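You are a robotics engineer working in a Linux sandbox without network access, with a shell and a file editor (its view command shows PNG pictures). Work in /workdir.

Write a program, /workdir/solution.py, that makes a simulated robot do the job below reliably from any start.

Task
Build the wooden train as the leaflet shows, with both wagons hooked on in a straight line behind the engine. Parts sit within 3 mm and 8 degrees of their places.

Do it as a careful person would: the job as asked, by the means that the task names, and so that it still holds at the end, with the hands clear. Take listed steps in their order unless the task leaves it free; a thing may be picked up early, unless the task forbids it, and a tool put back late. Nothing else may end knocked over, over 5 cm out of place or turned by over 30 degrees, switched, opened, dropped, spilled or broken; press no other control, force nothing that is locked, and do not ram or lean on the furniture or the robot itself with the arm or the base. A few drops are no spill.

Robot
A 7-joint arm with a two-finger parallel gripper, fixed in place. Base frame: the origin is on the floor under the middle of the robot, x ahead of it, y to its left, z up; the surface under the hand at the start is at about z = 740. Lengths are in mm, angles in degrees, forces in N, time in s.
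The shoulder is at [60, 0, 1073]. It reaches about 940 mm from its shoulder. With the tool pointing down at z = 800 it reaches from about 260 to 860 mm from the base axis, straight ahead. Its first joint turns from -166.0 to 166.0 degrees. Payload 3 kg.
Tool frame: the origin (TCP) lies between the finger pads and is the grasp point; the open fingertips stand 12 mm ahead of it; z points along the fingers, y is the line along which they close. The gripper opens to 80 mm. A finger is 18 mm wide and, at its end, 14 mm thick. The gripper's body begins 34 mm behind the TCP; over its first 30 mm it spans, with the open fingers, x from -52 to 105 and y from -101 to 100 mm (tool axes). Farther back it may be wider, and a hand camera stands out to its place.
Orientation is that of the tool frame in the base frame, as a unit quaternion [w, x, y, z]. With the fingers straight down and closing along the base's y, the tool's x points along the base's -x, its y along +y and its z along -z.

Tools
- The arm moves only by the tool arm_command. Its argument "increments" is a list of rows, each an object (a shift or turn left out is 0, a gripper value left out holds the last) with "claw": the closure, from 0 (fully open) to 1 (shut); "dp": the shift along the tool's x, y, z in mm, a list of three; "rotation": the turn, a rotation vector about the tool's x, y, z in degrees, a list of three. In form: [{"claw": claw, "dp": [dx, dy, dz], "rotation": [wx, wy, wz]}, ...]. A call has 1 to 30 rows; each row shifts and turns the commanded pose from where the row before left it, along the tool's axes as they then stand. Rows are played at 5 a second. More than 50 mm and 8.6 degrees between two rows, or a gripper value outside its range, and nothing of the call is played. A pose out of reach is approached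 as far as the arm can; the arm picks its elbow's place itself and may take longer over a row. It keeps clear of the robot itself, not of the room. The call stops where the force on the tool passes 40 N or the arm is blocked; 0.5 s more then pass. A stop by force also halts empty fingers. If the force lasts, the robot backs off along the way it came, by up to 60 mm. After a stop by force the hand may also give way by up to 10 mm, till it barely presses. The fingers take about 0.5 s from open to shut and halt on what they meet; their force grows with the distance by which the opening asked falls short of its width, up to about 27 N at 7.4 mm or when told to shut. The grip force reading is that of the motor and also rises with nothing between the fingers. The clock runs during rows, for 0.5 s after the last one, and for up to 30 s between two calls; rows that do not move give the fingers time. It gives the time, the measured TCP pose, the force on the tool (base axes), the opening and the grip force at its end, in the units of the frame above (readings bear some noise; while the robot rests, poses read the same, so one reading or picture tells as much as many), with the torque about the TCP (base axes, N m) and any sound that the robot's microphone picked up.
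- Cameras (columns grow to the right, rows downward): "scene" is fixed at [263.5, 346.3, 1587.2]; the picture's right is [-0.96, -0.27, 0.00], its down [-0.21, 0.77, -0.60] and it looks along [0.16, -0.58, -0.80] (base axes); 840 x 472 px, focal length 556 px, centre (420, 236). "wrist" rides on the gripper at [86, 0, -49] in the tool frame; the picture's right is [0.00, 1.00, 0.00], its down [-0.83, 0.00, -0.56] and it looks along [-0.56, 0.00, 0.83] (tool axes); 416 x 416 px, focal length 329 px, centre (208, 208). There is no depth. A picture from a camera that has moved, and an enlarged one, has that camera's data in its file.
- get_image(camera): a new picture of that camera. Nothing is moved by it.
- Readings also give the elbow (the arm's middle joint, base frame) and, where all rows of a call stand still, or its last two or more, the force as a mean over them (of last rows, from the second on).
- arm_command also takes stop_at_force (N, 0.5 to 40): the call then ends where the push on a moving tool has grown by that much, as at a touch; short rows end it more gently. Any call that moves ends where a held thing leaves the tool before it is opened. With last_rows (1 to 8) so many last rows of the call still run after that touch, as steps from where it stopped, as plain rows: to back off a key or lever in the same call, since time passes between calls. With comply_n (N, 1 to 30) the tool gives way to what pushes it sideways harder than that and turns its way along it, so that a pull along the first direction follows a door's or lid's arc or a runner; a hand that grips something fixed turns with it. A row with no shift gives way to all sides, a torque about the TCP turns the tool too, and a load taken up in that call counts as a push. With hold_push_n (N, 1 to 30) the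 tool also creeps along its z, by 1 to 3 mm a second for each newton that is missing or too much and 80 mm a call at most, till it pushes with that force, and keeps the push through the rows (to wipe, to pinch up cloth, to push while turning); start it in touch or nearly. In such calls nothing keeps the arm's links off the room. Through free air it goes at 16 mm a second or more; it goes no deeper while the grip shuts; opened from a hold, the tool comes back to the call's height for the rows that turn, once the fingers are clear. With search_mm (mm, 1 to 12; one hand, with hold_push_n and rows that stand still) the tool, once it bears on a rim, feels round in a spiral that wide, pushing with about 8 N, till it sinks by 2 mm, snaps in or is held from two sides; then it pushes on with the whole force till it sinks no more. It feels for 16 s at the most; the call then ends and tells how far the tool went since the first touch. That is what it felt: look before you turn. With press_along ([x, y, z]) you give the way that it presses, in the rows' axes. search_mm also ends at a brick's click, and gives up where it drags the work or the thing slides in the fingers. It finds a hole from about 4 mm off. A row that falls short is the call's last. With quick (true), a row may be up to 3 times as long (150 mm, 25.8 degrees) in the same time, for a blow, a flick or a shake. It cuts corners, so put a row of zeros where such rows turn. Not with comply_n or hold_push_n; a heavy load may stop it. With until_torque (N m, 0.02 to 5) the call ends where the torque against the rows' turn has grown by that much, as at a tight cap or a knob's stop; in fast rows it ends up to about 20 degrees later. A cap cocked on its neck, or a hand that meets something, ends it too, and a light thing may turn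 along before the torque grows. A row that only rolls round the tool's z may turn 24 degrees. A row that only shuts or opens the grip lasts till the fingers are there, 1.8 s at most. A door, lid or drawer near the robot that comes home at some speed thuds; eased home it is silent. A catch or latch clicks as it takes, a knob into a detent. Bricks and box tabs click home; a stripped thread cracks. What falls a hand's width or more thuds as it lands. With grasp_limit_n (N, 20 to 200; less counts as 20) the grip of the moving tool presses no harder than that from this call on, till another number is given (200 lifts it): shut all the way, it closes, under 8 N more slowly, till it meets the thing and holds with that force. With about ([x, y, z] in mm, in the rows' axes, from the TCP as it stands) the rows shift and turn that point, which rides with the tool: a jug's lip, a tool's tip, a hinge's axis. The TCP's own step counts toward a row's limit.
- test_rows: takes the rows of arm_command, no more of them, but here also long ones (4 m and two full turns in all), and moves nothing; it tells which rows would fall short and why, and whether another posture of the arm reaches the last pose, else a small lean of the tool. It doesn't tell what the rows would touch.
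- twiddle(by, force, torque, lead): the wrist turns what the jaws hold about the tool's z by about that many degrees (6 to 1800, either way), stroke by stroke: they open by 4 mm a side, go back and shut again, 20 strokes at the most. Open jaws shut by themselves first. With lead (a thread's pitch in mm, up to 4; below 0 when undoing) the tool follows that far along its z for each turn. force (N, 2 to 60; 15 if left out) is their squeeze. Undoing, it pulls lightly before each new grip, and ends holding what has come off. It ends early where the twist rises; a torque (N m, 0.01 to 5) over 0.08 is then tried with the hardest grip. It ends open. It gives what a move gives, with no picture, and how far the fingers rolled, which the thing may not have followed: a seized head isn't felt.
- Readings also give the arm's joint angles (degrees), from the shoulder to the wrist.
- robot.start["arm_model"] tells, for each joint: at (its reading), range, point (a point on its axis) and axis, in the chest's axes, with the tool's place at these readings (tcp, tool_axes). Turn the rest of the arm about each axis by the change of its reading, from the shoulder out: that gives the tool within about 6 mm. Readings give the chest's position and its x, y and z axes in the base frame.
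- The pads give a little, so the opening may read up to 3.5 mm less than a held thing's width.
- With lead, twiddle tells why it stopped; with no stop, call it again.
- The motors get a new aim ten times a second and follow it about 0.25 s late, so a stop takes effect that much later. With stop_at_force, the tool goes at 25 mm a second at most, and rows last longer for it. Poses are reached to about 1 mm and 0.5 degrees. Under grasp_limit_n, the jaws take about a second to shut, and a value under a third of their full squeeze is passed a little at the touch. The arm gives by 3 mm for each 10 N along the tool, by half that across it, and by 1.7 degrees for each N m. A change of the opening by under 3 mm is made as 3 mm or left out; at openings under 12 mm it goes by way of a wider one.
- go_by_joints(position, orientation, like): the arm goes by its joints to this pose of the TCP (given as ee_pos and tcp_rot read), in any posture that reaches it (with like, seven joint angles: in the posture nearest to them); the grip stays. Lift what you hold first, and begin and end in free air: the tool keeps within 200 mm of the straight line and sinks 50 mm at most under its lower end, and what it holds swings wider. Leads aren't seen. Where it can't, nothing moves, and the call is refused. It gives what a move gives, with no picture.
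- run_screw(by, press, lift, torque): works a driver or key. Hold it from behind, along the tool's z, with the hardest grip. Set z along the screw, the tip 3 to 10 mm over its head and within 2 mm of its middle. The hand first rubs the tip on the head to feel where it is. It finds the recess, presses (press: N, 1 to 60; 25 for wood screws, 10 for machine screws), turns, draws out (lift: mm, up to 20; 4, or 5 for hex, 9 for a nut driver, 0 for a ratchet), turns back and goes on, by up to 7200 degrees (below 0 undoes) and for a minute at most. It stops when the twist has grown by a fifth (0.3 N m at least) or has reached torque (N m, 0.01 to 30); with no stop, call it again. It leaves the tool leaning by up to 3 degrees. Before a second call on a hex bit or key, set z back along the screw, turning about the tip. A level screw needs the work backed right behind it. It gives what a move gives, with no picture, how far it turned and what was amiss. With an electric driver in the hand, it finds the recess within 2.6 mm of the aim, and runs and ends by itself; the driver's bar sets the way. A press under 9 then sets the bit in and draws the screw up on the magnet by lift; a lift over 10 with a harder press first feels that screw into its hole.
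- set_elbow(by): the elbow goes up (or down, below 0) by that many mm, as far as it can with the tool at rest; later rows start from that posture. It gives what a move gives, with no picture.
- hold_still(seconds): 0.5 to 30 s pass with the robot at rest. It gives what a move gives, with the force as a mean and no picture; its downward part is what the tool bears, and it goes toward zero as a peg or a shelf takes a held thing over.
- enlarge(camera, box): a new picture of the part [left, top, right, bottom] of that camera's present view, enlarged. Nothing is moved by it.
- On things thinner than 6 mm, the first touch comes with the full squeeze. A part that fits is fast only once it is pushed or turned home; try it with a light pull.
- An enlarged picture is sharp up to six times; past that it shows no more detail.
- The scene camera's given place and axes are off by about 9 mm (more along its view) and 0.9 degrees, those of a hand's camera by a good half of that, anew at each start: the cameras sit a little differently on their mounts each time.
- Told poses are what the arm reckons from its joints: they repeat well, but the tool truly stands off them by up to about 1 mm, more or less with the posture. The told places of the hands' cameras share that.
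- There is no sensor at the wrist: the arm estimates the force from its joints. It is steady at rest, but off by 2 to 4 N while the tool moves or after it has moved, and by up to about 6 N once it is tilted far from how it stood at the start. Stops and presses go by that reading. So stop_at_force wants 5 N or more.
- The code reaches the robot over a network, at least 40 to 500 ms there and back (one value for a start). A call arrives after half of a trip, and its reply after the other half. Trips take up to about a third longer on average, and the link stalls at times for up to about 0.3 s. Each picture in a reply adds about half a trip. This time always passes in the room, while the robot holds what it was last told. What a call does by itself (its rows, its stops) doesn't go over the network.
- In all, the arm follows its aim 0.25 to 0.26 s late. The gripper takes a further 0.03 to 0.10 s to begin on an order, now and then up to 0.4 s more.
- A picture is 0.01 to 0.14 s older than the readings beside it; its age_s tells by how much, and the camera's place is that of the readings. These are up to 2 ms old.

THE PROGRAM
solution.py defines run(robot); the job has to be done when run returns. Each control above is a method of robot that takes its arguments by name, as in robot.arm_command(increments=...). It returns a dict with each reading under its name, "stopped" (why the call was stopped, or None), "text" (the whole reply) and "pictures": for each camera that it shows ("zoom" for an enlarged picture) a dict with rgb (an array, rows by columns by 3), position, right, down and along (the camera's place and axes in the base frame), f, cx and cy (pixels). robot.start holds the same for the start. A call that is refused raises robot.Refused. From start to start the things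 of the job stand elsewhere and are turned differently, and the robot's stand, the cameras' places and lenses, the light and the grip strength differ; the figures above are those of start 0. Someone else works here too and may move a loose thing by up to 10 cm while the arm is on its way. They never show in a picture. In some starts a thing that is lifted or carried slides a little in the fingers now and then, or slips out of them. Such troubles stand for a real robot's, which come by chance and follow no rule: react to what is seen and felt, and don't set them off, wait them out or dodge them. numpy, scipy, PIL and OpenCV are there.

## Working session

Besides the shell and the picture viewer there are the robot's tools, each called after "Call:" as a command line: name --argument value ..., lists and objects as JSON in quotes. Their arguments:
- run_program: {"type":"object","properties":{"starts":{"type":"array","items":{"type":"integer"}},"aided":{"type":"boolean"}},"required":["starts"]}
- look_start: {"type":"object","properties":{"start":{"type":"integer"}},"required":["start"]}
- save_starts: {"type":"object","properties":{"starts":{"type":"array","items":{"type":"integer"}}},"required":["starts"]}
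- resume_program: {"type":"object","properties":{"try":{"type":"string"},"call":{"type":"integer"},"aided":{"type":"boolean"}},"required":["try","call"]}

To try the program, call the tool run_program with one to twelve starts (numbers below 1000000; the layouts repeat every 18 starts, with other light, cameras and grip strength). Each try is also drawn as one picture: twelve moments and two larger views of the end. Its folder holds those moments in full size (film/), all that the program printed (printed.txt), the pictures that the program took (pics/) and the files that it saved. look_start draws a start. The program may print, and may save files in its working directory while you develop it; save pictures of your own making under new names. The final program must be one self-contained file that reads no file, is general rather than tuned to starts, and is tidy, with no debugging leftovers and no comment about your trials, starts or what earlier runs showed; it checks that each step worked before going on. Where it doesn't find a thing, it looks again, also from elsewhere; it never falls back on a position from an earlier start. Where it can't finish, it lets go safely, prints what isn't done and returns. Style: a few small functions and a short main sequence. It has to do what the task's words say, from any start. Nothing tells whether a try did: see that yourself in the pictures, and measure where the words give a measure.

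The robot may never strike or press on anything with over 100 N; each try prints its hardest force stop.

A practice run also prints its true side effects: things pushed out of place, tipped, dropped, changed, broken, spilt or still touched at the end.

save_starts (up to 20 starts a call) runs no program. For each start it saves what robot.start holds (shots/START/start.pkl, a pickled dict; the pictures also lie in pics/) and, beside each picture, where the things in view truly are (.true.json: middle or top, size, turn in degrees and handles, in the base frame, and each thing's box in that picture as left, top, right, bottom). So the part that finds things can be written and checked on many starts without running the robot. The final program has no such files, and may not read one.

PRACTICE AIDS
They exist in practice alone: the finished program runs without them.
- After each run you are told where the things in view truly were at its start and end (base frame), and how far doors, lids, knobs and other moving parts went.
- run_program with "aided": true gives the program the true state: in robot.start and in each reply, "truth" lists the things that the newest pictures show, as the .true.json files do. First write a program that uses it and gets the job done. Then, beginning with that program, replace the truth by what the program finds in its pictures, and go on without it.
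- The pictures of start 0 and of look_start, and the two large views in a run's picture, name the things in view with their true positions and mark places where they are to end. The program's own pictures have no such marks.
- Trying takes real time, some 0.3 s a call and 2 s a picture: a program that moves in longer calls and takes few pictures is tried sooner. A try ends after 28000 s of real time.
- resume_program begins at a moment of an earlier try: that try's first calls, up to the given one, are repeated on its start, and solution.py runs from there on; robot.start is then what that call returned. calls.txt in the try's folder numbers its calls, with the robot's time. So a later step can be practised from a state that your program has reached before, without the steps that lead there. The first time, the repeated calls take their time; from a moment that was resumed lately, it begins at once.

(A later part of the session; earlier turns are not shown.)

```bash
cd /workdir; cat src/50_plan.py
```

```text
# ---------------------------------------------------------------- room and reach

Move = namedtuple('Move', 'cost thing grasp start goal')
NO_MOVE = Move(np.inf, None, None, None, None)


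class Thing:
    """A part or vehicle; `load` lists (part, seat) of what it bears, `grasp` how it is held.

    It is `loose` till it is in its place, and `perched` if it stands askew above that place.
    """

    def __init__(self, name, kind, T=None):
        self.name, self.kind, self.shape, self.pose = name, kind, kind.shape, T
        self.load, self.grasp, self.loose = [], None, bool(kind.grips) and name != 'engine'
        self.perched = False

    @property
    def body(self):
        return self.shape, self.pose

    def bear(self, load):
        self.load = load
        self.shape = self.kind.shape.joined([(part.shape, seat) for part, seat in load])


def cloud(bodies):
    return np.vstack([apply(T, shape.skin) for shape, T in bodies]).astype(np.float32)


def gaps(points, T, boxes, enough=25.0):
    """For boxes given in the frame T, the distance (up to `enough`) to the nearest point."""
    found = np.full(len(boxes), float(enough))
    for i, (low, high) in enumerate(boxes):
        middle, half = apply(T, (low + high) / 2), (high - low) / 2
        extent = np.abs(T[:3, :3]) @ (half + enough)
        near = points[points[:, 2] > middle[2] - extent[2]]
        near = near[np.abs(near[:, 0] - middle[0]) < extent[0]]
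        near = near[np.abs(near[:, 1] - middle[1]) < extent[1]]
        found[i] = (np.abs((near - middle) @ T[:3, :3]) - half).max(1).min(initial=enough)
    return found


def lowest(T, boxes):
    """The height of the boxes' lowest corner."""
    return min(apply(T, boxes.mean(1))[:, 2] - np.ptp(boxes, axis=1) @ np.abs(T[2, :3]) / 2)


def around(points, T, reach=330):
    return points[norm(points[:, :2] - T[:2, 3], axis=1) < reach]


def room(points, T, boxes, enough):
    """Like gaps, for the hand's boxes and the arm's wrist."""
    wrist = apply(inv(T), SHOULDER + posture(T)[1]) + np.array([[[-55] * 3, [55] * 3]])
    return gaps(points, T, np.vstack([boxes, wrist]), enough)


class Grasp:
    """A way to hold a thing: the tool's pose in the thing's frame, and the jaws' widths.

    The jaws open by `play` more than the width. A hand that stands `aside` slides the thing to
    its middle as it shuts. With a width of 0 the fingers stay shut, and drag the thing by its top.
    """

    def __init__(self, tool, width, cost=0.0, play=13, aside=0.0):
        self.tool, self.width, self.cost = tool @ shift(y=aside), width, cost
        self.play, self.aside = play, aside
        self.opening = min(width + play + 2 * abs(aside), 80) if width else 0
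        self.boxes = hand_boxes(self.opening)

    def variants(self, slides):
        """This grasp, and its awkward forms for tight places."""
        sides = (-1, 1) if slides and 30 < self.width < 56 else ()
        return [self, Grasp(self.tool, self.width, self.cost + 55, play=7)] + [
            Grasp(self.tool, self.width, self.cost + 90, 10, side * (35 - self.width / 2))
            for side in sides]

    def bother(self, T, points, leeway=0.0):
        """The cost of using the grasp on the thing at T, among these obstacles."""
        tool = T @ self.tool
        if lowest(tool, self.boxes) < TABLE + 1.5 - leeway:
            return np.inf
        cost = max(strain(tool, leeway), strain(raised(tool, 60), leeway))
        if np.isfinite(cost):
            free = room(points, tool, self.boxes, 12)
            cost += np.sum(100 / free - 100 / 12) if free.min() > 2 - leeway / 2 else np.inf
        return cost


def upright_grasps(kind):
    for (point, azimuths, width, cost), tilt in product(kind.grips, TILTS):
        for azimuth in azimuths if kind.turn else (0,):
            tool = pose(point, (0, 0, azimuth)) @ spin(y=180 + tilt)
            yield Grasp(tool @ shift(z=np.clip((30 - abs(tilt)) / 1.5, -10, 0)), width, cost + abs(tilt))


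def fallen_grasps(kind, rest):
    """Grasps by which a fallen thing can be raised, and rough ones to get it out of a corner."""
    lying, heights = kind.rests[rest], kind.falls[rest - 1][1]
    for azimuth, width in sorted({(a, grip[2]) for grip in kind.grips for a in grip[1]}):
        if abs(spin(z=azimuth)[:3, 1] @ lying[2, :3]) < 0.05:
            for z, tilt in product(heights, range(-180, 180, 3)):
                tool = pose((0, 0, z), (0, 0, azimuth)) @ spin(y=180 + tilt) @ shift(z=-4)
                lean = between((lying @ tool)[:3, 2], -UP)
                if lean < 60:
                    yield Grasp(tool, width, (lean + abs(tilt) + z - heights[0]) / 2)
    for azimuth, tilt in product(ACROSS + ALONG if kind.turn else AROUND, (0, 20, -20, 42)):
        low, high = bounds(kind.shape, spin(z=-azimuth) @ lying)[0]
        middle = (*(low + high)[:2] / 2, max(14, high[2] - 22))
        if high[1] - low[1] < 70:
            tool = inv(lying) @ spin(z=azimuth) @ pose(middle, (0, 180 + tilt, 0))
            yield Grasp(tool, high[1] - low[1], 100 + abs(tilt))


@lru_cache(maxsize=None)
def grasps(kind, shape, rest):
    """The ways to hold a thing that lies in a rest, with the hand clear of it and of the table."""
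    found, lying = [], kind.rests[rest]
    plain = fallen_grasps(kind, rest) if rest else upright_grasps(kind)
    for grasp in chain(*[grasp.variants(rest == 0 and kind.turn < 360) for grasp in plain]):
        lack = max(0, 2 - lowest(lying @ grasp.tool, grasp.boxes))
        grasp.tool = shift(*lack * lying[2, :3]) @ grasp.tool
        if lack < 4 and gaps(shape.skin, grasp.tool, grasp.boxes, 2).min() > 1.5:
            found.append(grasp)
    return found


@lru_cache(maxsize=None)
def drags(kind, shape, rest):
    """The ways to set the shut fingers on top of a thing that lies in a rest."""
    lying = kind.rests[rest]
    body = [c for paint, c in zip(shape.colours, shape.corners) if paint == kind.colour]
    top = *apply(lying, np.vstack(body).mean(0))[:2], bounds(shape, lying)[0, 1, 2]
    return [Grasp(inv(lying) @ pose(top, (0, 0, roll)) @ spin(y=180 + tilt) @ shift(-tilt / 5, 0, -12),
                  0, abs(tilt) / 2)
            for tilt, roll in product((0, 12, -12, 24, -24), range(0, 360, 30))]


def alike(kind, T):
    """The turns of a pose about the vertical that make no difference to a thing."""
    angles = range(0, 360, 360 if kind.rest(T) else kind.turn or 15)
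    return [pose(T[:3, 3], (0, 0, angle)) @ shift(*-T[:3, 3]) @ T
            for angle in (kind.entry if kind.entry and T[2, 3] > TABLE + 50 else angles)]


def best_move(thing, goal, points):
    """The cheapest way to move a thing to a goal among obstacles; with no goal, to pick it up."""
    kind = thing.kind
    if thing.grasp:
        goals = alike(kind, thing.pose if goal is None else goal)
        costs = [0 if goal is None else thing.grasp.bother(T, points, LEEWAY - 1) for T in goals]
        return Move(min(costs), thing, thing.grasp, thing.pose, goals[np.argmin(costs)])
    rest, here, best = kind.rest(thing.pose), around(points, thing.pose), NO_MOVE
    start = thing.pose if thing.perched else kind.grounded(thing.pose)
    starts = [start] if kind.turn or rest else [start @ spin(z=turn) for turn in AROUND]
    goals, there = (starts, None) if goal is None else (alike(kind, goal), around(points, goal))
    for grasp in sorted(grasps(kind, thing.shape, rest), key=lambda grasp: grasp.cost):
        if grasp.cost >= best.cost or lowest(goals[0] @ grasp.tool, grasp.boxes) < TABLE:
            continue
        costs = np.array([[grasp.cost + grasp.bother(T, here)] for T in starts])
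        if goal is not None and costs.min() < best.cost:
            first, last = ([hand_terms(T @ grasp.tool)[3] for T in Ts] for Ts in (starts, goals))
            costs = costs + [grasp.bother(T, there) for T in goals]
            costs += np.abs(np.subtract.outer(first, last)) / 60
        i, j = np.unravel_index(costs.argmin(), costs.shape)
        if costs[i, j] < best.cost:
            best = Move(costs[i, j], thing, grasp, starts[i], goals[j])
    return best


def seatable(thing, goal, points):
    """Is there any grasp by which a thing can be put at a goal?"""
    ways = product(grasps(thing.kind, thing.shape, 0), alike(thing.kind, goal))
    return any(np.isfinite(grasp.bother(T, points)) for grasp, T in ways)


def stances(thing):
    """Ways to let go of a thing over the origin, with their costs; upright is best.

    Where the hand can't turn a fallen thing all the way, it may be let go a little short. As a
    last resort, a held thing is put down as it hangs from the upright hand.
    """
    kind, up = thing.kind, thing.pose[2, :3]
    if thing.grasp:
        hanging = spin(y=180) @ inv(thing.grasp.tool)
        yield 500, landed(thing.shape, shift(*-hanging[:3, 3]) @ hanging)
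    for rest in kind.rests[:1 if up[2] > 0.9 else None]:
        if rest[2, 2] < -0.2 and rest is not kind.rests[kind.rest(thing.pose)]:
            continue
        axis, cost = np.cross(rest[2, :3], up), 200 * (1 - rest[2, 2]) ** 2
        for share in (0, 0.5, 1) if norm(axis) > 0.4 else (0,):
            leaning = rest @ spin(*-share * (kind.lean if rest[2, 2] > 0.9 else 14) * unit(axis))
            yield cost + 20 * share, landed(thing.shape, leaning)


def turns(kind, stance):
    """The headings worth trying for a thing that is put down in a stance."""
    return range(0, 360 if kind.rest(stance) else max(kind.turn, 1), 45)


def aloft(T, z):
    """A pose raised to the height z, or as near to it as the arm gets."""
    lack = z - T[2, 3]
    while lack > 0 and np.isinf(strain(raised(T, lack))):
        lack -= 5
    return raised(T, max(lack, 0))


def route(start, end, points, boxes):
    """Poses from one place to another: up, round the base at the least clear height, and down."""
    ends = hand_terms(start), hand_terms(end)
    ways = sorted(product((2000, 560, 430), range(0, 331, 30)), key=lambda w: w[1] + 6e4 / w[0])
    for least, (radius, rise) in product((15, 6), ways):
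        z = max(start[2, 3], end[2, 3]) + rise
        first, last = aloft(start, z), aloft(end, z)
        inner = [hand_pose(t[0], radius, z, *t[3:]) for t in ends if t[1] > radius]
        corners = [first] + inner + [last]
        level = [T for p, q in zip(corners, corners[1:]) if not np.allclose(p, q) for T in arc(p, q)]
        if z < 1150 and all(np.isfinite(strain(T, LEEWAY)) and room(points, T, boxes, least).min() >= least
                            for T in level):
            up, down = ([] if np.allclose(p, q) else line(p, q) for p, q in ((start, first), (last, end)))
            return up + level + down or [end]
    raise NoWay('no clear way for the hand')


class Layout:
    """Where everything is, and what to move next."""

    def __init__(self):
        self.kinds, self.things, self.area, self.placed = catalogue(), [], None, {}
        self.unchecked = []
        self.missing = [Thing(name, kind) for name, kind in self.kinds.items()
                        for _ in range(max(1, [step[0] for step in STEPS].count(name)))]
        self.fixtures = [(Shape([('white', lathe([(105, 0), (105, 450)]))]), shift(60, 0, TABLE))]

    @property
    def todo(self):
        return [step for step in range(len(STEPS)) if step not in self.placed]

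    def attach(self, step, thing, carrier):
        """Note that a step is done, which is yet to be checked."""
        self.placed[step], thing.loose = thing, False
        if thing.kind.turn < 360:
            carrier.bear(carrier.load + [(thing, shift(*STEPS[step][2]))])
            self.things.remove(thing)
        self.doubt(carrier)

    def doubt(self, *vehicles):
        self.unchecked += [vehicle for vehicle in vehicles if vehicle not in self.unchecked]

    def detach(self, thing, carrier):
        """Note that a part is not in its seat after all."""
        self.placed = {step: part for step, part in self.placed.items() if part is not thing}
        carrier.bear([entry for entry in carrier.load if entry[0] is not thing])
        thing.loose = True
        self.missing.append(thing)

    def named(self, name):
        return [thing for thing in self.things if thing.name == name]

    def lose(self, thing):
        """Note that a thing is not where it was thought to be."""
        if thing.perched:
            return self.try_seat(thing)
        self.things.remove(thing)
        self.missing.append(thing)
        if thing.load:
            self.doubt(thing)

    def try_seat(self, thing):
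        """Take a part to be in its seat, till a look at the vehicle tells better."""
        step = next(step for step in self.todo if STEPS[step][0] == thing.name)
        thing.perched = False
        self.attach(step, thing, next(t for t in self.things + self.missing if t.name == STEPS[step][1]))

    def found(self, thing, T, perched=False):
        thing.pose, thing.perched = T, perched
        self.missing.remove(thing)
        self.things.append(thing)

    def bodies(self, *but):
        return self.fixtures + [t.body for t in self.things if t not in but and not t.grasp]

    def seat(self, step):
        """Where the part of a step belongs, as the train stands now."""
        _, carrier, place, _ = STEPS[step]
        if self.named(carrier)[0].loose:
            return self.seat([s[0] for s in STEPS].index(carrier)) @ shift(*place)
        return self.named(carrier)[0].pose @ shift(*place)

    def coming(self, until):
        """The bodies that the train gains before a step."""
        return [(self.kinds[STEPS[step][0]].shape, self.seat(step)) for step in self.todo if step < until]

    def next_move(self):
        """The move that does the next step, or one that makes room for it; and which it is."""
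        step = self.todo[0]
        goal = self.seat(step)
        part = min(self.named(STEPS[step][0]), key=lambda t: norm(t.pose[:2, 3] - goal[:2, 3]))
        move = best_move(part, goal, cloud(self.bodies(part)))
        for parking in self.preparations(part, step, move.cost):
            if parking.thing:
                return parking, False
        return move._replace(thing=part), True

    def preparations(self, part, step, cost):
        """Moves that are due before a step, or that would make it cost less."""
        goal, loose = self.seat(step), [thing for thing in self.things if thing.loose]
        now, new = self.bodies(*loose), self.coming(step + 1)
        if not self.placed:
            yield self.shunting(*self.named('engine'), now)
        for thing in loose:
            if thing is not part and norm(thing.pose[:2, 3] - goal[:2, 3]) < 250:
                before, after = (best_move(thing, None, cloud(b)).cost for b in (now, now + new))
                covered = gaps(cloud([thing.body]), goal, bounds(part.shape))[0] < 12
                if covered or after > max(40, before + 20):
                    yield self.parking(thing)
                    yield self.dragging(thing)
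        fallen = part.kind.rest(part.pose) > 0
        if fallen and (cost > 100 or any(part.kind.rocks)):
            yield self.parking(part)
        if cost > 50:
            yield self.clearing(part, goal, cost - 30)
        if cost > 80 and seatable(part, goal, cloud(now)):
            parking = NO_MOVE if fallen else self.parking(part)
            yield parking if parking.cost < cost - 20 else NO_MOVE
            yield self.dragging(part) if np.isinf(cost) else NO_MOVE

    def shunting(self, engine, fixed):
        """A small turn of the engine that gives the train to come a wider berth, if it needs one."""
        train = apply(inv(engine.pose), cloud(self.coming(len(STEPS))))
        walls, rest = (cKDTree(cloud(bodies)) for bodies in (self.fixtures, fixed))

        def cost(turn):
            points = apply(engine.pose @ spin(z=turn), train[train[:, 0] > 100])
            berth = min(walls.query(points)[0].min(), rest.query(points)[0].min() + 30)
            return abs(turn) + 2 * max(0, 35 - berth)

        turn = min(range(-12, 13, 4), key=cost)
        return best_move(engine, engine.pose @ spin(z=turn), cloud(self.bodies(engine))) if turn else NO_MOVE

    def clearing(self, thing, goal, limit, depth=0):
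        """The parking of a loose thing without which a move would cost less than the limit."""
        others = [t for t in self.things if t.loose and t is not thing]
        move = best_move(thing, goal, cloud(self.bodies(thing, *others)))
        if move.cost >= limit or not others:
            return NO_MOVE
        ends = move.start, move.goal
        other = max(others, key=lambda t: sum(move.grasp.bother(T, cloud([t.body])) for T in ends))
        hand = hand_shape(round(move.grasp.opening), None)
        return self.parking(other, [(hand, T @ move.grasp.tool) for T in ends], depth)

    def outside(self, places):
        """How far places lie outside the area that is known to be table."""
        return (places @ self.area.equations[:, :2].T + self.area.equations[:, 2]).max(1)

    def spots(self, thing, reserved):
        """Free places on the table within easy reach, away from the train that is to come and
        from other reserved bodies; the best first."""
        low, high = self.area.min_bound, self.area.max_bound
        grid = np.array(list(product(*(np.arange(a, b, 15) for a, b in zip(low, high)))))
        size = norm(thing.shape.skin[:, :2], axis=1).max()
        clouds = cloud(self.bodies(thing)), cloud(self.coming(len(STEPS)) + list(reserved))
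        others, train = (cKDTree(points[points[:, 2] < TABLE + 100][::3, :2]).query(grid)[0] - size
                         for points in clouds)
        radius, way = norm(grid - SHOULDER[:2], axis=1), norm(grid - thing.pose[:2, 3], axis=1)
        berth = 140 if thing.kind.rest(thing.pose) else 60
        cost = (np.maximum(0, berth - others) + np.maximum(0, 90 - train) / 2 + way / 20
                + np.maximum(0, np.abs(radius - 500) - 140) / 2)
        cost[(self.outside(grid) > -size) | (others < 15) | (train < 25)] = np.inf
        while np.isfinite(cost.min()):
            best = grid[cost.argmin()]
            cost[norm(grid - best, axis=1) < berth / 2] = np.inf
            yield best

    def dragging(self, thing):
        """A drag along the table that gets a thing away from what it lies against."""
        kind, best = thing.kind, NO_MOVE
        if thing.perched:
            return best
        start, rest = kind.grounded(thing.pose), kind.rest(thing.pose)
        points = around(cloud(self.bodies(thing)), start, 450)
        tree, edge = cKDTree(points), max(self.outside(start[None, :2, 3])[0], -20) + 5

        def berth(T):
            return min(40, tree.query(apply(T, thing.shape.skin), distance_upper_bound=40)[0].min())

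        for turn in range(0, 360, 180 if rest and not kind.turn else 45):
            way = (start @ inv(kind.rests[rest]) @ spin(z=turn))[:3, 0]
            path = [shift(*length * way) @ start for length in range(0, 121, 15)]
            berths = [berth(T) for T in path]
            for grasp in drags(kind, thing.shape, rest):
                bother = 0
                for i, T in enumerate(path):
                    if (bother > best.cost or berths[i] < min(berths[0], 4) - 2
                            or self.outside(T[None, :2, 3])[0] > edge):
                        break
                    bother = max(bother, grasp.cost + grasp.bother(T, points))
                    cost = bother + 5 * i + 4 * (40 - berths[i])
                    if i > 1 and cost < best.cost:
                        best = Move(cost, thing, grasp, start, T)
        return best

    def sequel(self, thing, goal, points):
        """The cost of what comes after putting a thing down: seating it, or else raising it."""
        parked = Thing(thing.name, thing.kind, thing.kind.grounded(goal))
        if thing.kind.rest(goal) == 0:
            step = max(i for i, s in enumerate(STEPS) if s[0] == thing.name)
            later = cloud(self.bodies(*[t for t in self.things if t.loose]) + self.coming(step))
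            return min(300, best_move(parked, self.seat(step), later).cost)
        place = pose((*goal[:2, 3], TABLE), (0, 0, polar(goal[:3, 3])[0]))
        costs = (best_move(parked, place @ spin(z=turn) @ stance, points).cost
                 for _, stance in stances(parked) if 0.3 < stance[2, 2] - parked.pose[2, 2] < 1.3
                 for turn in turns(thing.kind, stance))
        return 300 + next(filter(np.isfinite, costs), 700)

    def parking(self, thing, reserved=(), depth=0):
        """A move to a free place from which the thing can later go to its seat."""
        points, best = cloud(self.bodies(thing)), NO_MOVE
        lifting = best_move(thing, None, points).cost
        if lifting > 90 and depth < 3:
            best = self.clearing(thing, None, lifting - 40, depth + 1)
        if best.thing or np.isinf(lifting):
            return best
        spots = list(islice(self.spots(thing, reserved), 8))
        choices = [(toll + 12 * rank, pose((*spot, TABLE), (0, 0, polar(spot)[0] + turn)) @ stance)
                   for (toll, stance), (rank, spot) in product(stances(thing), enumerate(spots))
                   for turn in turns(thing.kind, stance)]
        moves = ((toll, best_move(thing, goal, points))
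                 for toll, goal in sorted(choices, key=lambda choice: choice[0]) if toll + 70 < best.cost)
        for toll, move in islice(((toll, move) for toll, move in moves if move.cost < np.inf), 25):
            cost = toll + move.cost
            cost += self.sequel(thing, move.goal, points) if cost < best.cost else 0
            if cost < best.cost and (cost < 1000 + toll or thing.grasp):
                best = move._replace(cost=cost)
        return best
```

```bash
cd /workdir; cat src/30_vision.py src/35_find.py
```

```text
# ---------------------------------------------------------------- pictures

COLOURS = ('table', 'red', 'orange', 'wood', 'yellow', 'green', 'teal', 'blue', 'white', 'black')
UNKNOWN = 255


def ramp(x, zero, one):
    return np.clip((x - zero) / (one - zero), 0, 1)


def tones(rgb):
    """Two logarithmic colour differences and the brightness of each pixel."""
    logs = np.log(cv2.GaussianBlur(np.asarray(rgb, np.float32), (0, 0), 1.0) + 8)
    r, g, b = cv2.split(logs)
    return cv2.merge([r - (g + b) / 2, 0.866 * (g - b), logs.max(2)])


def commonest_tint(pictures):
    """The colour that fills most of these pictures: that of the table."""
    tints = np.vstack([tones(p['rgb'])[::4, ::4, :2].reshape(-1, 2) for p in pictures])
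    counts, xs, ys = np.histogram2d(*tints.T, bins=150, range=[(-1.5, 1.5)] * 2)
    i, j = np.unravel_index(cv2.GaussianBlur(counts, (0, 0), 2).argmax(), counts.shape)
    return np.array([xs[i], ys[j]]) + 0.01


def table_tone(tone, tint):
    """The table's tone all over a picture, carried on smoothly behind the things on it."""
    small = tone[4::8, 4::8]
    smooth = norm(small - cv2.blur(tone, (9, 9))[4::8, 4::8], axis=2) < 0.04

    def likeness(reference, *widths):
        return smooth * np.exp(-np.sum(((small - reference) / widths) ** 2, 2) / 2) + 1e-12

    mean = np.r_[tint, 0]
    for widths in ((0.03, 0.03, 99), (0.03, 0.03, 0.5), (0.03, 0.03, 0.3)):
        mean = np.average(small.reshape(-1, 3), 0, likeness(mean, *widths).ravel())
    field, gate = mean, likeness(mean, 0.04, 0.04, 0.3) > 0.1
    for _ in range(2):
        weight = gate * likeness(field, 0.04, 0.04, 0.25)
        mixed = cv2.GaussianBlur(np.dstack([small * weight[..., None], weight]), (0, 0), 5)
        field = (mixed[..., :3] + 0.05 * mean) / (mixed[..., 3:] + 0.05)
    return cv2.resize(field.astype(np.float32), tone.shape[1::-1])


def colour_maps(rgb, tint):
    """For each of COLOURS, how well each pixel matches it (0 to 1)."""
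    tone = tones(rgb)
    x, y, level = cv2.split(tone - table_tone(tone, tint))
    strength, hue = cv2.cartToPolar(x, y, angleInDegrees=True)
    bluish = -0.7 * (x + y)

    def band(low, high, least, soft=8):
        off = np.abs(wrap(hue - (low + high) / 2)) - (high - low) / 2
        return ramp(off, soft, 0) * ramp(strength, 0.6 * least, least)

    pale = ramp(strength, 0.55, 0.4)
    white = np.maximum(ramp(bluish, 0.04, 0.09) * ramp(level, -0.6, -0.35), ramp(level, 0.15, 0.3))
    dark = np.maximum(ramp(level, -0.6, -0.9), ramp(bluish, 0.03, 0.08) * ramp(level, -0.2, -0.45))
    maps = {'table': ramp(strength, 0.12, 0.06) * ramp(np.abs(level + 0.3), 0.7, 0.5),
            'red': band(-20, 10, 0.45), 'orange': band(16, 34, 0.45), 'wood': band(20, 50, 0.17),
            'yellow': band(42, 70, 0.35, 6), 'green': band(135, 176, 0.25),
            'teal': band(182, 203, 0.4), 'blue': band(203, 235, 0.6),
            'white': white * pale * ramp(bluish, -0.08, -0.02), 'black': dark * pale}
    return np.stack([maps[colour] for colour in COLOURS]).astype(np.float32)


class View:
    """A picture with its camera; `cover` lists (shape, pose) of the hand's things in view."""

    def __init__(self, picture, correction=np.eye(4), cover=(), tint=None):
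        axes = np.c_[picture['right'], picture['down'], picture['along']]
        self.told = pose(picture['position'], Rotation.from_matrix(axes).as_rotvec(degrees=True))
        self.pose = self.told @ correction
        self.f = picture['f']
        self.centre = np.array([picture['cx'], picture['cy']]) - 0.5
        self.image = cv2.GaussianBlur(np.asarray(picture['rgb'], np.float32), (0, 0), 0.7)
        self.size = np.array(self.image.shape[1::-1])
        self.cover = list(cover)
        self.colours = None if tint is None else colour_maps(picture['rgb'], tint)

    @property
    def eye(self):
        return self.pose[:3, 3]

    def project(self, points):
        local = (points - self.eye) @ self.pose[:3, :3]
        return self.centre + self.f * local[..., :2] / np.maximum(local[..., 2:], 1e-3)

    def inside(self, pixels, margin=3):
        return np.all((pixels >= margin) & (pixels <= self.size - 1 - margin), axis=-1)

    def ground(self, pixels, z=TABLE):
        """Where the rays of these pixels meet the level plane at height z."""
        flat = (np.asarray(pixels, float) - self.centre) / self.f
        rays = np.concatenate([flat, np.ones_like(flat[..., :1])], -1) @ self.pose[:3, :3].T
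        return self.eye + rays * (z - self.eye[2]) / np.minimum(rays[..., 2:], -1e-3)

    def scale(self, point):
        """Pixels to the millimetre at a point."""
        return self.f / max((point - self.eye) @ self.pose[:3, 2], 1.0)

    def outline(self, corners):
        """The polygon that a convex solid covers in the picture."""
        depth = (corners - self.eye) @ self.pose[:3, 2] - 20
        if depth.min() < 0:
            ahead, behind = np.meshgrid(np.flatnonzero(depth > 0), np.flatnonzero(depth <= 0))
            a, b = corners[ahead.ravel()], corners[behind.ravel()]
            share = (depth[ahead] / (depth[ahead] - depth[behind])).reshape(-1, 1)
            corners = np.vstack([corners[depth > 0], a + (b - a) * share])
        if len(corners) < 3:
            return None
        return cv2.convexHull(self.project(corners).astype(np.float32))[:, 0]

    def paint(self, bodies, size=None, origin=(0, 0), zoom=1.0, only=None):
        """A picture of colour numbers (0 where nothing is) of (shape, pose) bodies."""
        canvas = np.zeros(tuple(self.size[::-1] if size is None else size), np.uint8)
        for shape, T in bodies:
            patches = [(COLOURS.index(c), v) for c, v in zip(shape.colours, shape.corners)]
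            patches += [(UNKNOWN, rim) for rim, facing in shape.rims
                        if facing * T[:3, 2] @ (self.eye - apply(T, rim[0])) > 0]
            for number, corners in patches:
                polygon = self.outline(apply(T, corners)) if only in (None, number) else None
                if polygon is not None:
                    polygon = ((polygon - origin + 0.5) * zoom - 0.5) * 8
                    cv2.fillConvexPoly(canvas, polygon.round().astype(np.int32), number, shift=3)
        return canvas

    def steps(self, pixels, normals, reach):
        """Offset and strength of the best colour step along each normal, within reach."""
        s = np.arange(-np.ceil(reach) - 1, np.ceil(reach) + 1.1, 0.5)
        line = pixels[:, None] + normals[:, None] * s[:, None]
        aside = normals[:, None, ::-1] * (1, -1)
        profile = sum(cv2.remap(self.image, (line + k * aside).astype(np.float32), None,
                                cv2.INTER_LINEAR, borderMode=cv2.BORDER_REPLICATE)
                      for k in (-1, 0, 1)) / 3
        change = profile[:, 2:] - profile[:, :-2]
        grey = change.mean(2)
        step = np.sqrt(grey ** 2 + 3 * np.sum((change - grey[..., None]) ** 2, 2))
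        step /= profile[:, 1:-1].mean(2) + 50
        before, at, after, s = step[:, :-2], step[:, 1:-1], step[:, 2:], s[2:-2]
        merit = (at >= before) * (at >= after) * np.minimum(at, 0.2) * np.exp(-(s / reach) ** 2)
        best = np.arange(len(pixels)), merit.argmax(1)
        bend = np.minimum(before[best] - 2 * at[best] + after[best], -1e-6)
        offset = s[best[1]] + 0.25 * np.clip((before[best] - after[best]) / bend, -1, 1)
        return offset, ramp(at[best], 0.02, 0.07) * (merit[best] > 0)


# ---------------------------------------------------------------- fitting models to edges

def in_sight(points, shape, T, view, blockers):
    """Numbers of those of a shape's points that show in the view, and their share of all that
    the shape itself doesn't hide."""
    chosen = np.flatnonzero(~shape.hides(points, apply(inv(T), view.eye)))
    count = max(len(chosen), 1)
    chosen = chosen[view.inside(view.project(apply(T, points[chosen])))]
    for margin, bodies in ((-1.0, view.cover), (0.3, blockers)):
        for other, where in bodies:
            local, eye = apply(inv(where) @ T, points[chosen]), apply(inv(where), view.eye)
            aside = norm(np.cross(unit(local - eye), other.centre - eye), axis=1)
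            if np.any(aside < other.radius):
                chosen = chosen[~other.hides(local, eye, margin)]
    return chosen, len(chosen) / count


def visible_edges(shape, T, view, blockers):
    """Like in_sight, for the points of the shape's outline and sharp edges."""
    sight = unit(apply(inv(T), view.eye) - shape.edge)
    left, right = np.sum(sight * shape.left, 1), np.sum(sight * shape.right, 1)
    edges = np.flatnonzero((left * right < 0) | (shape.sharp & (left > 0.1) & (right > 0.1)))
    chosen, share = in_sight(shape.edge[edges], shape, T, view, blockers)
    return edges[chosen], share


def match_edges(shape, T, view, chosen, reach):
    """For edge points: their places, offsets to the picture's edges (px), weights, and how
    the offsets change per mm of the points' movement."""
    points = apply(T, shape.edge[chosen])
    pixels = view.project(points)
    along = unit(view.project(points + 0.1 * shape.tangent[chosen] @ T[:3, :3].T) - pixels)
    normals = along[:, ::-1] * (-1, 1)
    offset, strength = view.steps(pixels, normals, reach)
    slope = np.stack([np.sum((view.project(points + 0.01 * axis) - pixels) * normals, 1) * 100
                      for axis in np.eye(3)], 1)
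    return points, offset, strength, slope


def motion_rows(points, slope, frame):
    """How the offsets change with a shift and turn about the axes of a frame."""
    local = slope @ frame[:3, :3]
    return np.c_[local, np.radians(np.cross(apply(inv(frame), points), local))]


def fit(shape, T, views, blockers, spread, axes=np.eye(4), reaches=(4, 2.5, 1.5, 1, 0.7)):
    """Move a pose to where the shape's edges meet those of the pictures.

    spread is how far it may be off along and about the given axes. Returns the pose, the share
    of its visible edges that were found in the last view, and the share of edges that is visible.
    """
    frame = axes.copy()
    frame[:3, 3] = apply(T, shape.centre)
    prior, change, start = np.diag(1 / np.square(spread)), np.zeros(6), inv(frame) @ T
    seen_at, support, share = None, 0.0, 0.0
    for reach in reaches:
        if seen_at is None or norm(change - seen_at) > 1.5:
            seen_at = change.copy()
            sights = [(view, *visible_edges(shape, T, view, blockers)) for view in views]
            sights = [sight for sight in sights if len(sight[1]) >= 12]
            if not sights:
                return T, 0.0, 0.0
            share = max(sight[2] for sight in sights)
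        normal, right = prior.copy(), -prior @ change
        moved = frame @ pose(change[:3], change[3:])
        for view, chosen, _ in sights:
            pixels = max(2.0, reach * view.scale(frame[:3, 3]))
            points, offset, strength, slope = match_edges(shape, T, view, chosen, pixels)
            rows = motion_rows(points, slope, moved)
            weight = strength / (1 + (2.5 * offset / pixels) ** 2) ** 2
            normal += rows.T @ (rows * weight[:, None])
            right += rows.T @ (weight * offset)
            support = np.mean((strength > 0.3) & (np.abs(offset) < 0.6 * pixels))
        change = change + np.linalg.solve(normal, right)
        T = frame @ pose(change[:3], change[3:]) @ start
    return T, support, share


# ---------------------------------------------------------------- finding things by colour

def open_pixels(view, blockers):
    """Where neither the hand nor one of the blockers is in the picture."""
    hidden = cv2.dilate(view.paint(view.cover), np.ones((7, 7))) | view.paint(blockers)
    return cv2.dilate(hidden, np.ones((3, 3))) == 0


def window(view, shape, T, spare):
    """Corner and size of a square of the picture round a thing, with `spare` mm to each side."""
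    middle = apply(T, shape.centre)
    half = int(min(1.2 * (shape.radius + spare) * view.scale(middle), view.size.max())) + 4
    return view.project(middle).round().astype(int) - half, 2 * half


def crop(image, corner, size):
    """A square of an image, zero where it lies outside."""
    return cv2.warpAffine(image.astype(np.float32), np.float32(np.c_[np.eye(2), -corner]), (size, size))


def overlap(colour, shape, T, view, free):
    """How well a thing's outline and colours match the picture, and how much of it shows."""
    corner, size = window(view, shape, T, 5)
    if np.any(corner > view.size) or np.any(corner + size < 0):
        return 0.0, 0.0
    painted, free = view.paint([(shape, T)], (size, size), corner), crop(free, corner, size) > 0
    own = crop(view.colours[COLOURS.index(colour)], corner, size)
    depth = cv2.distanceTransform(np.uint8(painted == 0), cv2.DIST_L2, 3)
    halo = (depth > 2) & (depth < 3 + 0.3 * np.count_nonzero(painted) ** 0.5) & free
    hits, area = 0.0, 0
    for number in np.setdiff1d(painted, (0, UNKNOWN)):
        patch = (painted == number) & free
        hits += crop(view.colours[number], corner, size)[patch].sum()
        area += patch.sum()
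    shows = np.count_nonzero(painted[free]) / max(np.count_nonzero(painted), 1)
    return hits / max(area + own[halo].sum(), 1), shows


def presence(part, T, views, blockers, spread=(2, 2, 2, 6, 6, 1)):
    """How well a part's colour and edges show near a pose (0 to 1; None if hidden), and where."""
    shape, scores = part.shape, []
    views = [view for view in views if in_sight(shape.skin, shape, T, view, blockers)[1] > 0.2]
    T = fit(shape, T, views, blockers, spread, reaches=(4, 3, 2, 1.5, 1.2, 1))[0]
    for view in views:
        points = apply(T, shape.skin[in_sight(shape.skin, shape, T, view, blockers)[0]])
        columns, rows = view.project(points).round().astype(int).T
        colour = view.colours[COLOURS.index(part.kind.colour), rows, columns]
        support = fit(shape, T, [view], blockers, (0.1,) * 6, reaches=(1.2,))[1]
        scores.append((colour.sum() / (len(colour) + 1) + support) / 2)
    return np.mean(scores) if scores else None, T


def seated(part, T, seat):
    """Is the pose T that of a part in its seat, with the play that it has there?"""
    away = norm(apply(T, part.shape.centre) - apply(seat, part.shape.centre))
    return away < 3.5 and between(T[:3, 2], seat[:3, 2]) < 12


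def rocked(part, seat):
    """The poses that a part can have in its seat, upright or leaning to a side."""
    return [seat @ pose((0, 0, 7), (lean, 0, 0)) @ shift(z=-7) for lean in part.kind.rocks]


def at_home(part, seat, views, blockers):
    """How well a part shows in its seat; None if it is hidden."""
    fits = [presence(part, T, views, blockers, (0.5, 0.5, 0.2, 1, 1, 0.5)) for T in rocked(part, seat)]
    scores = [score * seated(part, T, seat) for score, T in fits if score is not None]
    return max(scores, default=None)


def colour_peak(colour, places, views, blockers):
    """The point by one of the places where the views show most of a colour that no blocker has."""
    number, maps = COLOURS.index(colour), []
    for view in views:
        known = cv2.dilate(view.paint(view.cover + blockers, only=number), np.ones((5, 5)))
        blur = min(6 * view.scale(places.mean(0)), 15)
        maps.append(cv2.GaussianBlur(view.colours[number] * (known == 0), (0, 0), blur))
    for _ in range(2):
        merit = 0
        for view, spare in zip(views, maps):
            columns, rows = view.project(places).clip(0, view.size - 1).astype(int).T
            merit += spare[rows, columns] * view.inside(view.project(places))
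        peak = places[merit.argmax()]
        places = peak + np.array(list(product(range(-12, 13, 2), repeat=3)))
    return peak


def askew(part, places, views, blockers):
    """Scores and poses of a round part that lies anyhow by one of the places."""
    peak = colour_peak(part.kind.colour, places, views, blockers)
    body = [c for paint, c in zip(part.shape.colours, part.shape.corners) if paint != 'wood']
    middle = (np.vstack(body).min(0) + np.vstack(body).max(0)) / 2
    for tilt, azimuth in product((25, 60, 90, 120, 155), range(0, 360, 45)):
        start = pose(peak, (0, 0, azimuth)) @ spin(y=tilt) @ shift(*-middle)
        score, T = presence(part, start, views, blockers, (2, 2, 2, 8, 8, 8))
        if score is not None:
            azimuth = np.degrees(np.arctan2(T[1, 2], T[0, 2]))
            yield score, pose(T[:3, 3], (0, 0, azimuth)) @ spin(y=between(T[:3, 2], UP))


def whereabouts(part, seat, views, blockers):
    """The seat if a part is in it, its pose if it is perched above that, and else None."""
    score = at_home(part, seat, views, blockers)
    if score is None or score > 0.7:
        return seat
    leans = [(0, 0)] + [(24 * x, 24 * y) for x, y, _ in circle(1, n=8)]
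    fits = [presence(part, seat @ pose((0, 0, rise), (*lean, 0)), views, blockers)
            for rise, lean in product((5, 12), leans)]
    if part.kind.turn == 0:
        fits += askew(part, apply(seat, part.shape.skin + 8 * UP), views, blockers)
    score, T = max(((score + 0.08, seat) if seated(part, T, seat) else (score, T)
                    for score, T in [(score, seat)] + fits if score is not None),
                   key=lambda entry: entry[0])
    return T if score > 0.5 else None


def strangers(view, colours, blockers):
    """Places on the table where the view shows a thing of these colours that is no blocker."""
    free = cv2.erode(np.uint8(open_pixels(view, blockers)), np.ones((21, 21)))
    painted = view.colours[[COLOURS.index(colour) for colour in colours]].max(0) > 0.8
    solid = cv2.morphologyEx(painted * free, cv2.MORPH_OPEN, np.ones((9, 9)))
    _, _, stats, middles = cv2.connectedComponentsWithStats(solid)
    places, areas = view.ground(middles[1:], TABLE + 10), stats[1:, cv2.CC_STAT_AREA]
    return [place for place, area in zip(places, areas) if area > 150 * view.scale(place) ** 2]


def guesses(thing, rest, view, free):
    """Rough poses of a thing on the blobs of its colours; `rest` is the way it lies."""
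    paints = [thing.kind.colour] + [part.kind.colour for part, _ in thing.load[::-1]]
    mains, numbers = ([COLOURS.index(colour) for colour in dict.fromkeys(colours)][:4]
                      for colours in (paints, paints + thing.shape.colours))
    own = np.uint8(view.colours[mains].max(0) * free > 0.5)
    if thing.load:
        own = cv2.morphologyEx(own, cv2.MORPH_CLOSE, np.ones((5, 5)))
    solid = cv2.morphologyEx(own, cv2.MORPH_OPEN, np.ones((4, 4)))
    _, _, stats, middles = cv2.connectedComponentsWithStats(solid)
    centre, turn = apply(rest, thing.shape.centre), thing.kind.turn if rest[2, 2] > 0.9 else 360
    for area, middle in zip(stats[1:, cv2.CC_STAT_AREA], middles[1:]):
        foot = view.ground(middle, TABLE + centre[2]) - (0, 0, centre[2])
        poses = [pose(foot, (0, 0, yaw)) @ shift(*-centre[:2]) @ rest
                 for yaw in range(0, max(turn, 1), 4 if thing.shape.radius > 50 else 10)]
        corner, size = window(view, thing.shape, poses[0], 0)
        expected = np.isin(view.paint([(thing.shape, poses[0])], (size, size), corner), mains).sum()
        if not 0.2 * expected < area < 4 * expected or polar(foot)[1] > 1100:
            continue
        slack, zoom, found = size // 4, min(1, 120 / size), []
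        maps = [crop((2 * view.colours[n] - 1) * free, corner - slack, size + 2 * slack) for n in numbers]
        patch = cv2.resize(np.dstack(maps), None, fx=zoom, fy=zoom, interpolation=cv2.INTER_AREA)
        for T in poses:
            painted = view.paint([(thing.shape, T)], (round(size * zoom),) * 2, corner, zoom)
            template = np.float32(painted[..., None] == numbers)
            _, merit, _, at = cv2.minMaxLoc(cv2.matchTemplate(patch, template, cv2.TM_CCORR))
            there = view.ground(middle + np.array(at) / zoom - slack, TABLE + centre[2]) - foot
            found.append((merit / zoom ** 2, shift(*there[:2]) @ T))
        best = int(np.argmax([merit for merit, _ in found]))
        for i in (best, best - len(found) // 2) if turn == 360 else (best,):
            if found[i][0] > 0.25 * expected:
                yield found[i][1]


def likeness(colour, shape, T, views, frees, blockers):
    """How well edges and colours agree with a pose (0 to 1), and how many views' worth show it."""
    total, shown = 0.0, 1e-6
    for view, free in zip(views, frees):
        if overlap(colour, shape, T, view, free)[1] > 0.3:
            near, support, _ = fit(shape, T, [view], blockers, flat(2, 1), reaches=(4, 2.5, 1.2))
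            match, shows = overlap(colour, shape, near, view, free)
            total, shown = total + shows ** 2 * (match + support) / 2, shown + shows ** 2
    return total / shown, shown


def flat(slide, turn):
    """The spread of a thing that rests on the table."""
    return slide, slide, 0.01, 0.01, 0.01, turn


def find(thing, views, blockers, rests=(np.eye(4),), hints=()):
    """Poses at which a thing shows in the views, with their likeness, the best first."""
    frees, found = [open_pixels(view, blockers) for view in views], []
    for view, free in zip(views, frees):
        for T in chain(*[guesses(thing, rest, view, free) for rest in rests], hints):
            if any(score > 0.75 and norm(twist(inv(T) @ other)) < 20 for score, other in found):
                continue
            T, support, _ = fit(thing.shape, T, [view], blockers, flat(5, 6), reaches=(7, 5, 4, 3, 2))
            if support > 0.5 and overlap(thing.kind.colour, thing.shape, T, view, free)[0] > 0.3:
                score, shown = likeness(thing.kind.colour, thing.shape, T, views, frees, blockers)
                found.append((score * min(1, 0.5 + shown), T))
    return sorted(found, key=lambda entry: -entry[0])


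def standing(thing, views, blockers):
    """Score and pose of a thing on the table, near to where it was; a vehicle may have rolled."""
    free, starts = open_pixels(views[-1], blockers), [thing.kind.grounded(thing.pose)]
    if thing.kind.turn == 360:
        starts += [starts[0] @ shift(x) for x in (5, -5, 10, -10, 15, -15)]
        starts += [starts[0] @ spin(z=180)] * thing.loose
    best = 0.0, thing.pose
    for start in starts:
        T, support, _ = fit(thing.shape, start, views, blockers, (3, 3, 0.5, 0.1, 0.1, 3),
                            reaches=(5, 4, 2.5, 1.5, 1, 0.7))
        match = overlap(thing.kind.colour, thing.shape, T, views[-1], free)[0]
        if support > 0.4 and match > 0.2 and (support + match) / 2 > best[0] + 0.005:
            best = (support + match) / 2, T
        if support > 0.85 and match > 0.8:
            break
    return best


def hooked(wagon, seat, views, blockers):
    """Does a wagon stand level in its seat, rather than with its eye on top of the pin?"""
    propped = wagon.pose @ pose((37, 0, 17), (0, 7, 0)) @ shift(-37, 0, -17)
    level, tilted = (fit(wagon.shape, T, views, blockers, (2, 2, 0.5, 0.1, 0.5, 1))[1]
                     for T in (wagon.pose, propped))
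    return level > tilted and norm(apply(wagon.pose, EYE) - apply(seat, EYE)) < 5


def find_leaflet(shape, views):
    """The pose at which the sheet's foot and sides best part white from other colours."""
    inner = [(15, y) for y in np.linspace(-190, 190, 11)]
    outer = [(-15, y) for _, y in inner]
    for side, up in product((-1, 1), (30, 70, 110, 150, 190)):
        inner, outer = inner + [(up, side * 197)], outer + [(up, side * 225)]
    probes = apply(spin(y=-60), np.c_[inner + outer, np.zeros(2 * len(inner))]).clip(min=(-99, -999, 0))
    whites = [np.where(open_pixels(view, []), cv2.blur(view.colours[COLOURS.index('white')], (9, 9)), np.nan)
              for view in views]
    middle = np.median([polar(view.eye)[0] for view in views])
    grid = np.array(list(product(np.arange(-50, 51, 2.5) + middle, range(450, 950, 20), range(-60, 61, 5))))
    for _ in range(2):
        places = SHOULDER[0] + grid[:, 1] * np.exp(1j * np.radians(grid[:, 0]))
        turned = places[:, None] + np.exp(1j * np.radians(grid[:, :1] + grid[:, 2:])) * (probes[:, :2] @ (1, 1j))
        points = np.dstack([turned.real, turned.imag, np.broadcast_to(TABLE + probes[:, 2], turned.shape)])
        merit = 0
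        for view, white in zip(views, whites):
            pixels = view.project(points).astype(np.float32)
            seen = cv2.remap(white.astype(np.float32), pixels, None, cv2.INTER_NEAREST, borderValue=np.nan)
            merit += np.nansum(seen[:, :len(inner)] - seen[:, len(inner):] - 0.3, 1)
        best = merit.argmax()
        T = pose((places[best].real, places[best].imag, TABLE), (0, 0, grid[best, 0] + grid[best, 2]))
        grid = grid[best] + np.array(list(product(np.linspace(-1, 1, 9), repeat=3))) * (2.5, 20, 5)
    return fit(shape, T, views, [], flat(10, 3), reaches=(12, 8, 5, 4))[:2]


# ---------------------------------------------------------------- the camera's place on the hand

def reconcile(shape, poses, views):
    """The correction of the told camera pose under which a thing's poses in several views agree.

    Returns the common pose, the correction, and the greatest disagreement left, in pixels.
    """
    marks = shape.skin[::50]
    seen = [view.project(apply(T, marks)) for T, view in zip(poses, views)]

    def unpack(x):
        return levelled(poses[0]) @ pose((*x[:2], 0), (0, 0, x[2])), pose(x[3:6], x[6:])

    def misses(x):
        T, correction = unpack(x)
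        for view in views:
            view.pose = view.told @ correction
        return np.ravel([view.project(apply(T, marks)) - at for view, at in zip(views, seen)])

    result = least_squares(lambda x: np.r_[misses(x), x[3:] * (1, 1, 1, 5, 5, 5)], np.zeros(9),
                           loss='soft_l1')
    return (*unpack(result.x), np.sqrt(np.mean(misses(result.x).reshape(len(views), -1) ** 2, 1)).max())


def calibrate(shape, T, correction, views, blockers):
    """Fit a thing's pose on the table and the camera's correction to the edges in all views."""
    for reach in (5, 4, 3, 2, 1.5, 1, 0.7, 0.7):
        normal, right = np.diag(1 / np.square(flat(5, 5) + (5, 5, 5, 1, 1, 1))), np.zeros(12)
        for view in views:
            chosen, _ = visible_edges(shape, T, view, blockers)
            pixels = max(2.0, reach * view.scale(T[:3, 3]))
            points, offset, strength, slope = match_edges(shape, T, view, chosen, pixels)
            rows = np.c_[motion_rows(points, slope, T), -motion_rows(points, slope, view.pose)]
            weight = strength / (1 + (2.5 * offset / pixels) ** 2) ** 2
            normal += rows.T @ (rows * weight[:, None])
            right += rows.T @ (weight * offset)
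        change = np.linalg.solve(normal, right)
        T, correction = T @ pose(change[:3], change[3:6]), correction @ pose(change[6:9], change[9:])
        for view in views:
            view.pose = view.told @ correction
    return T, correction
```

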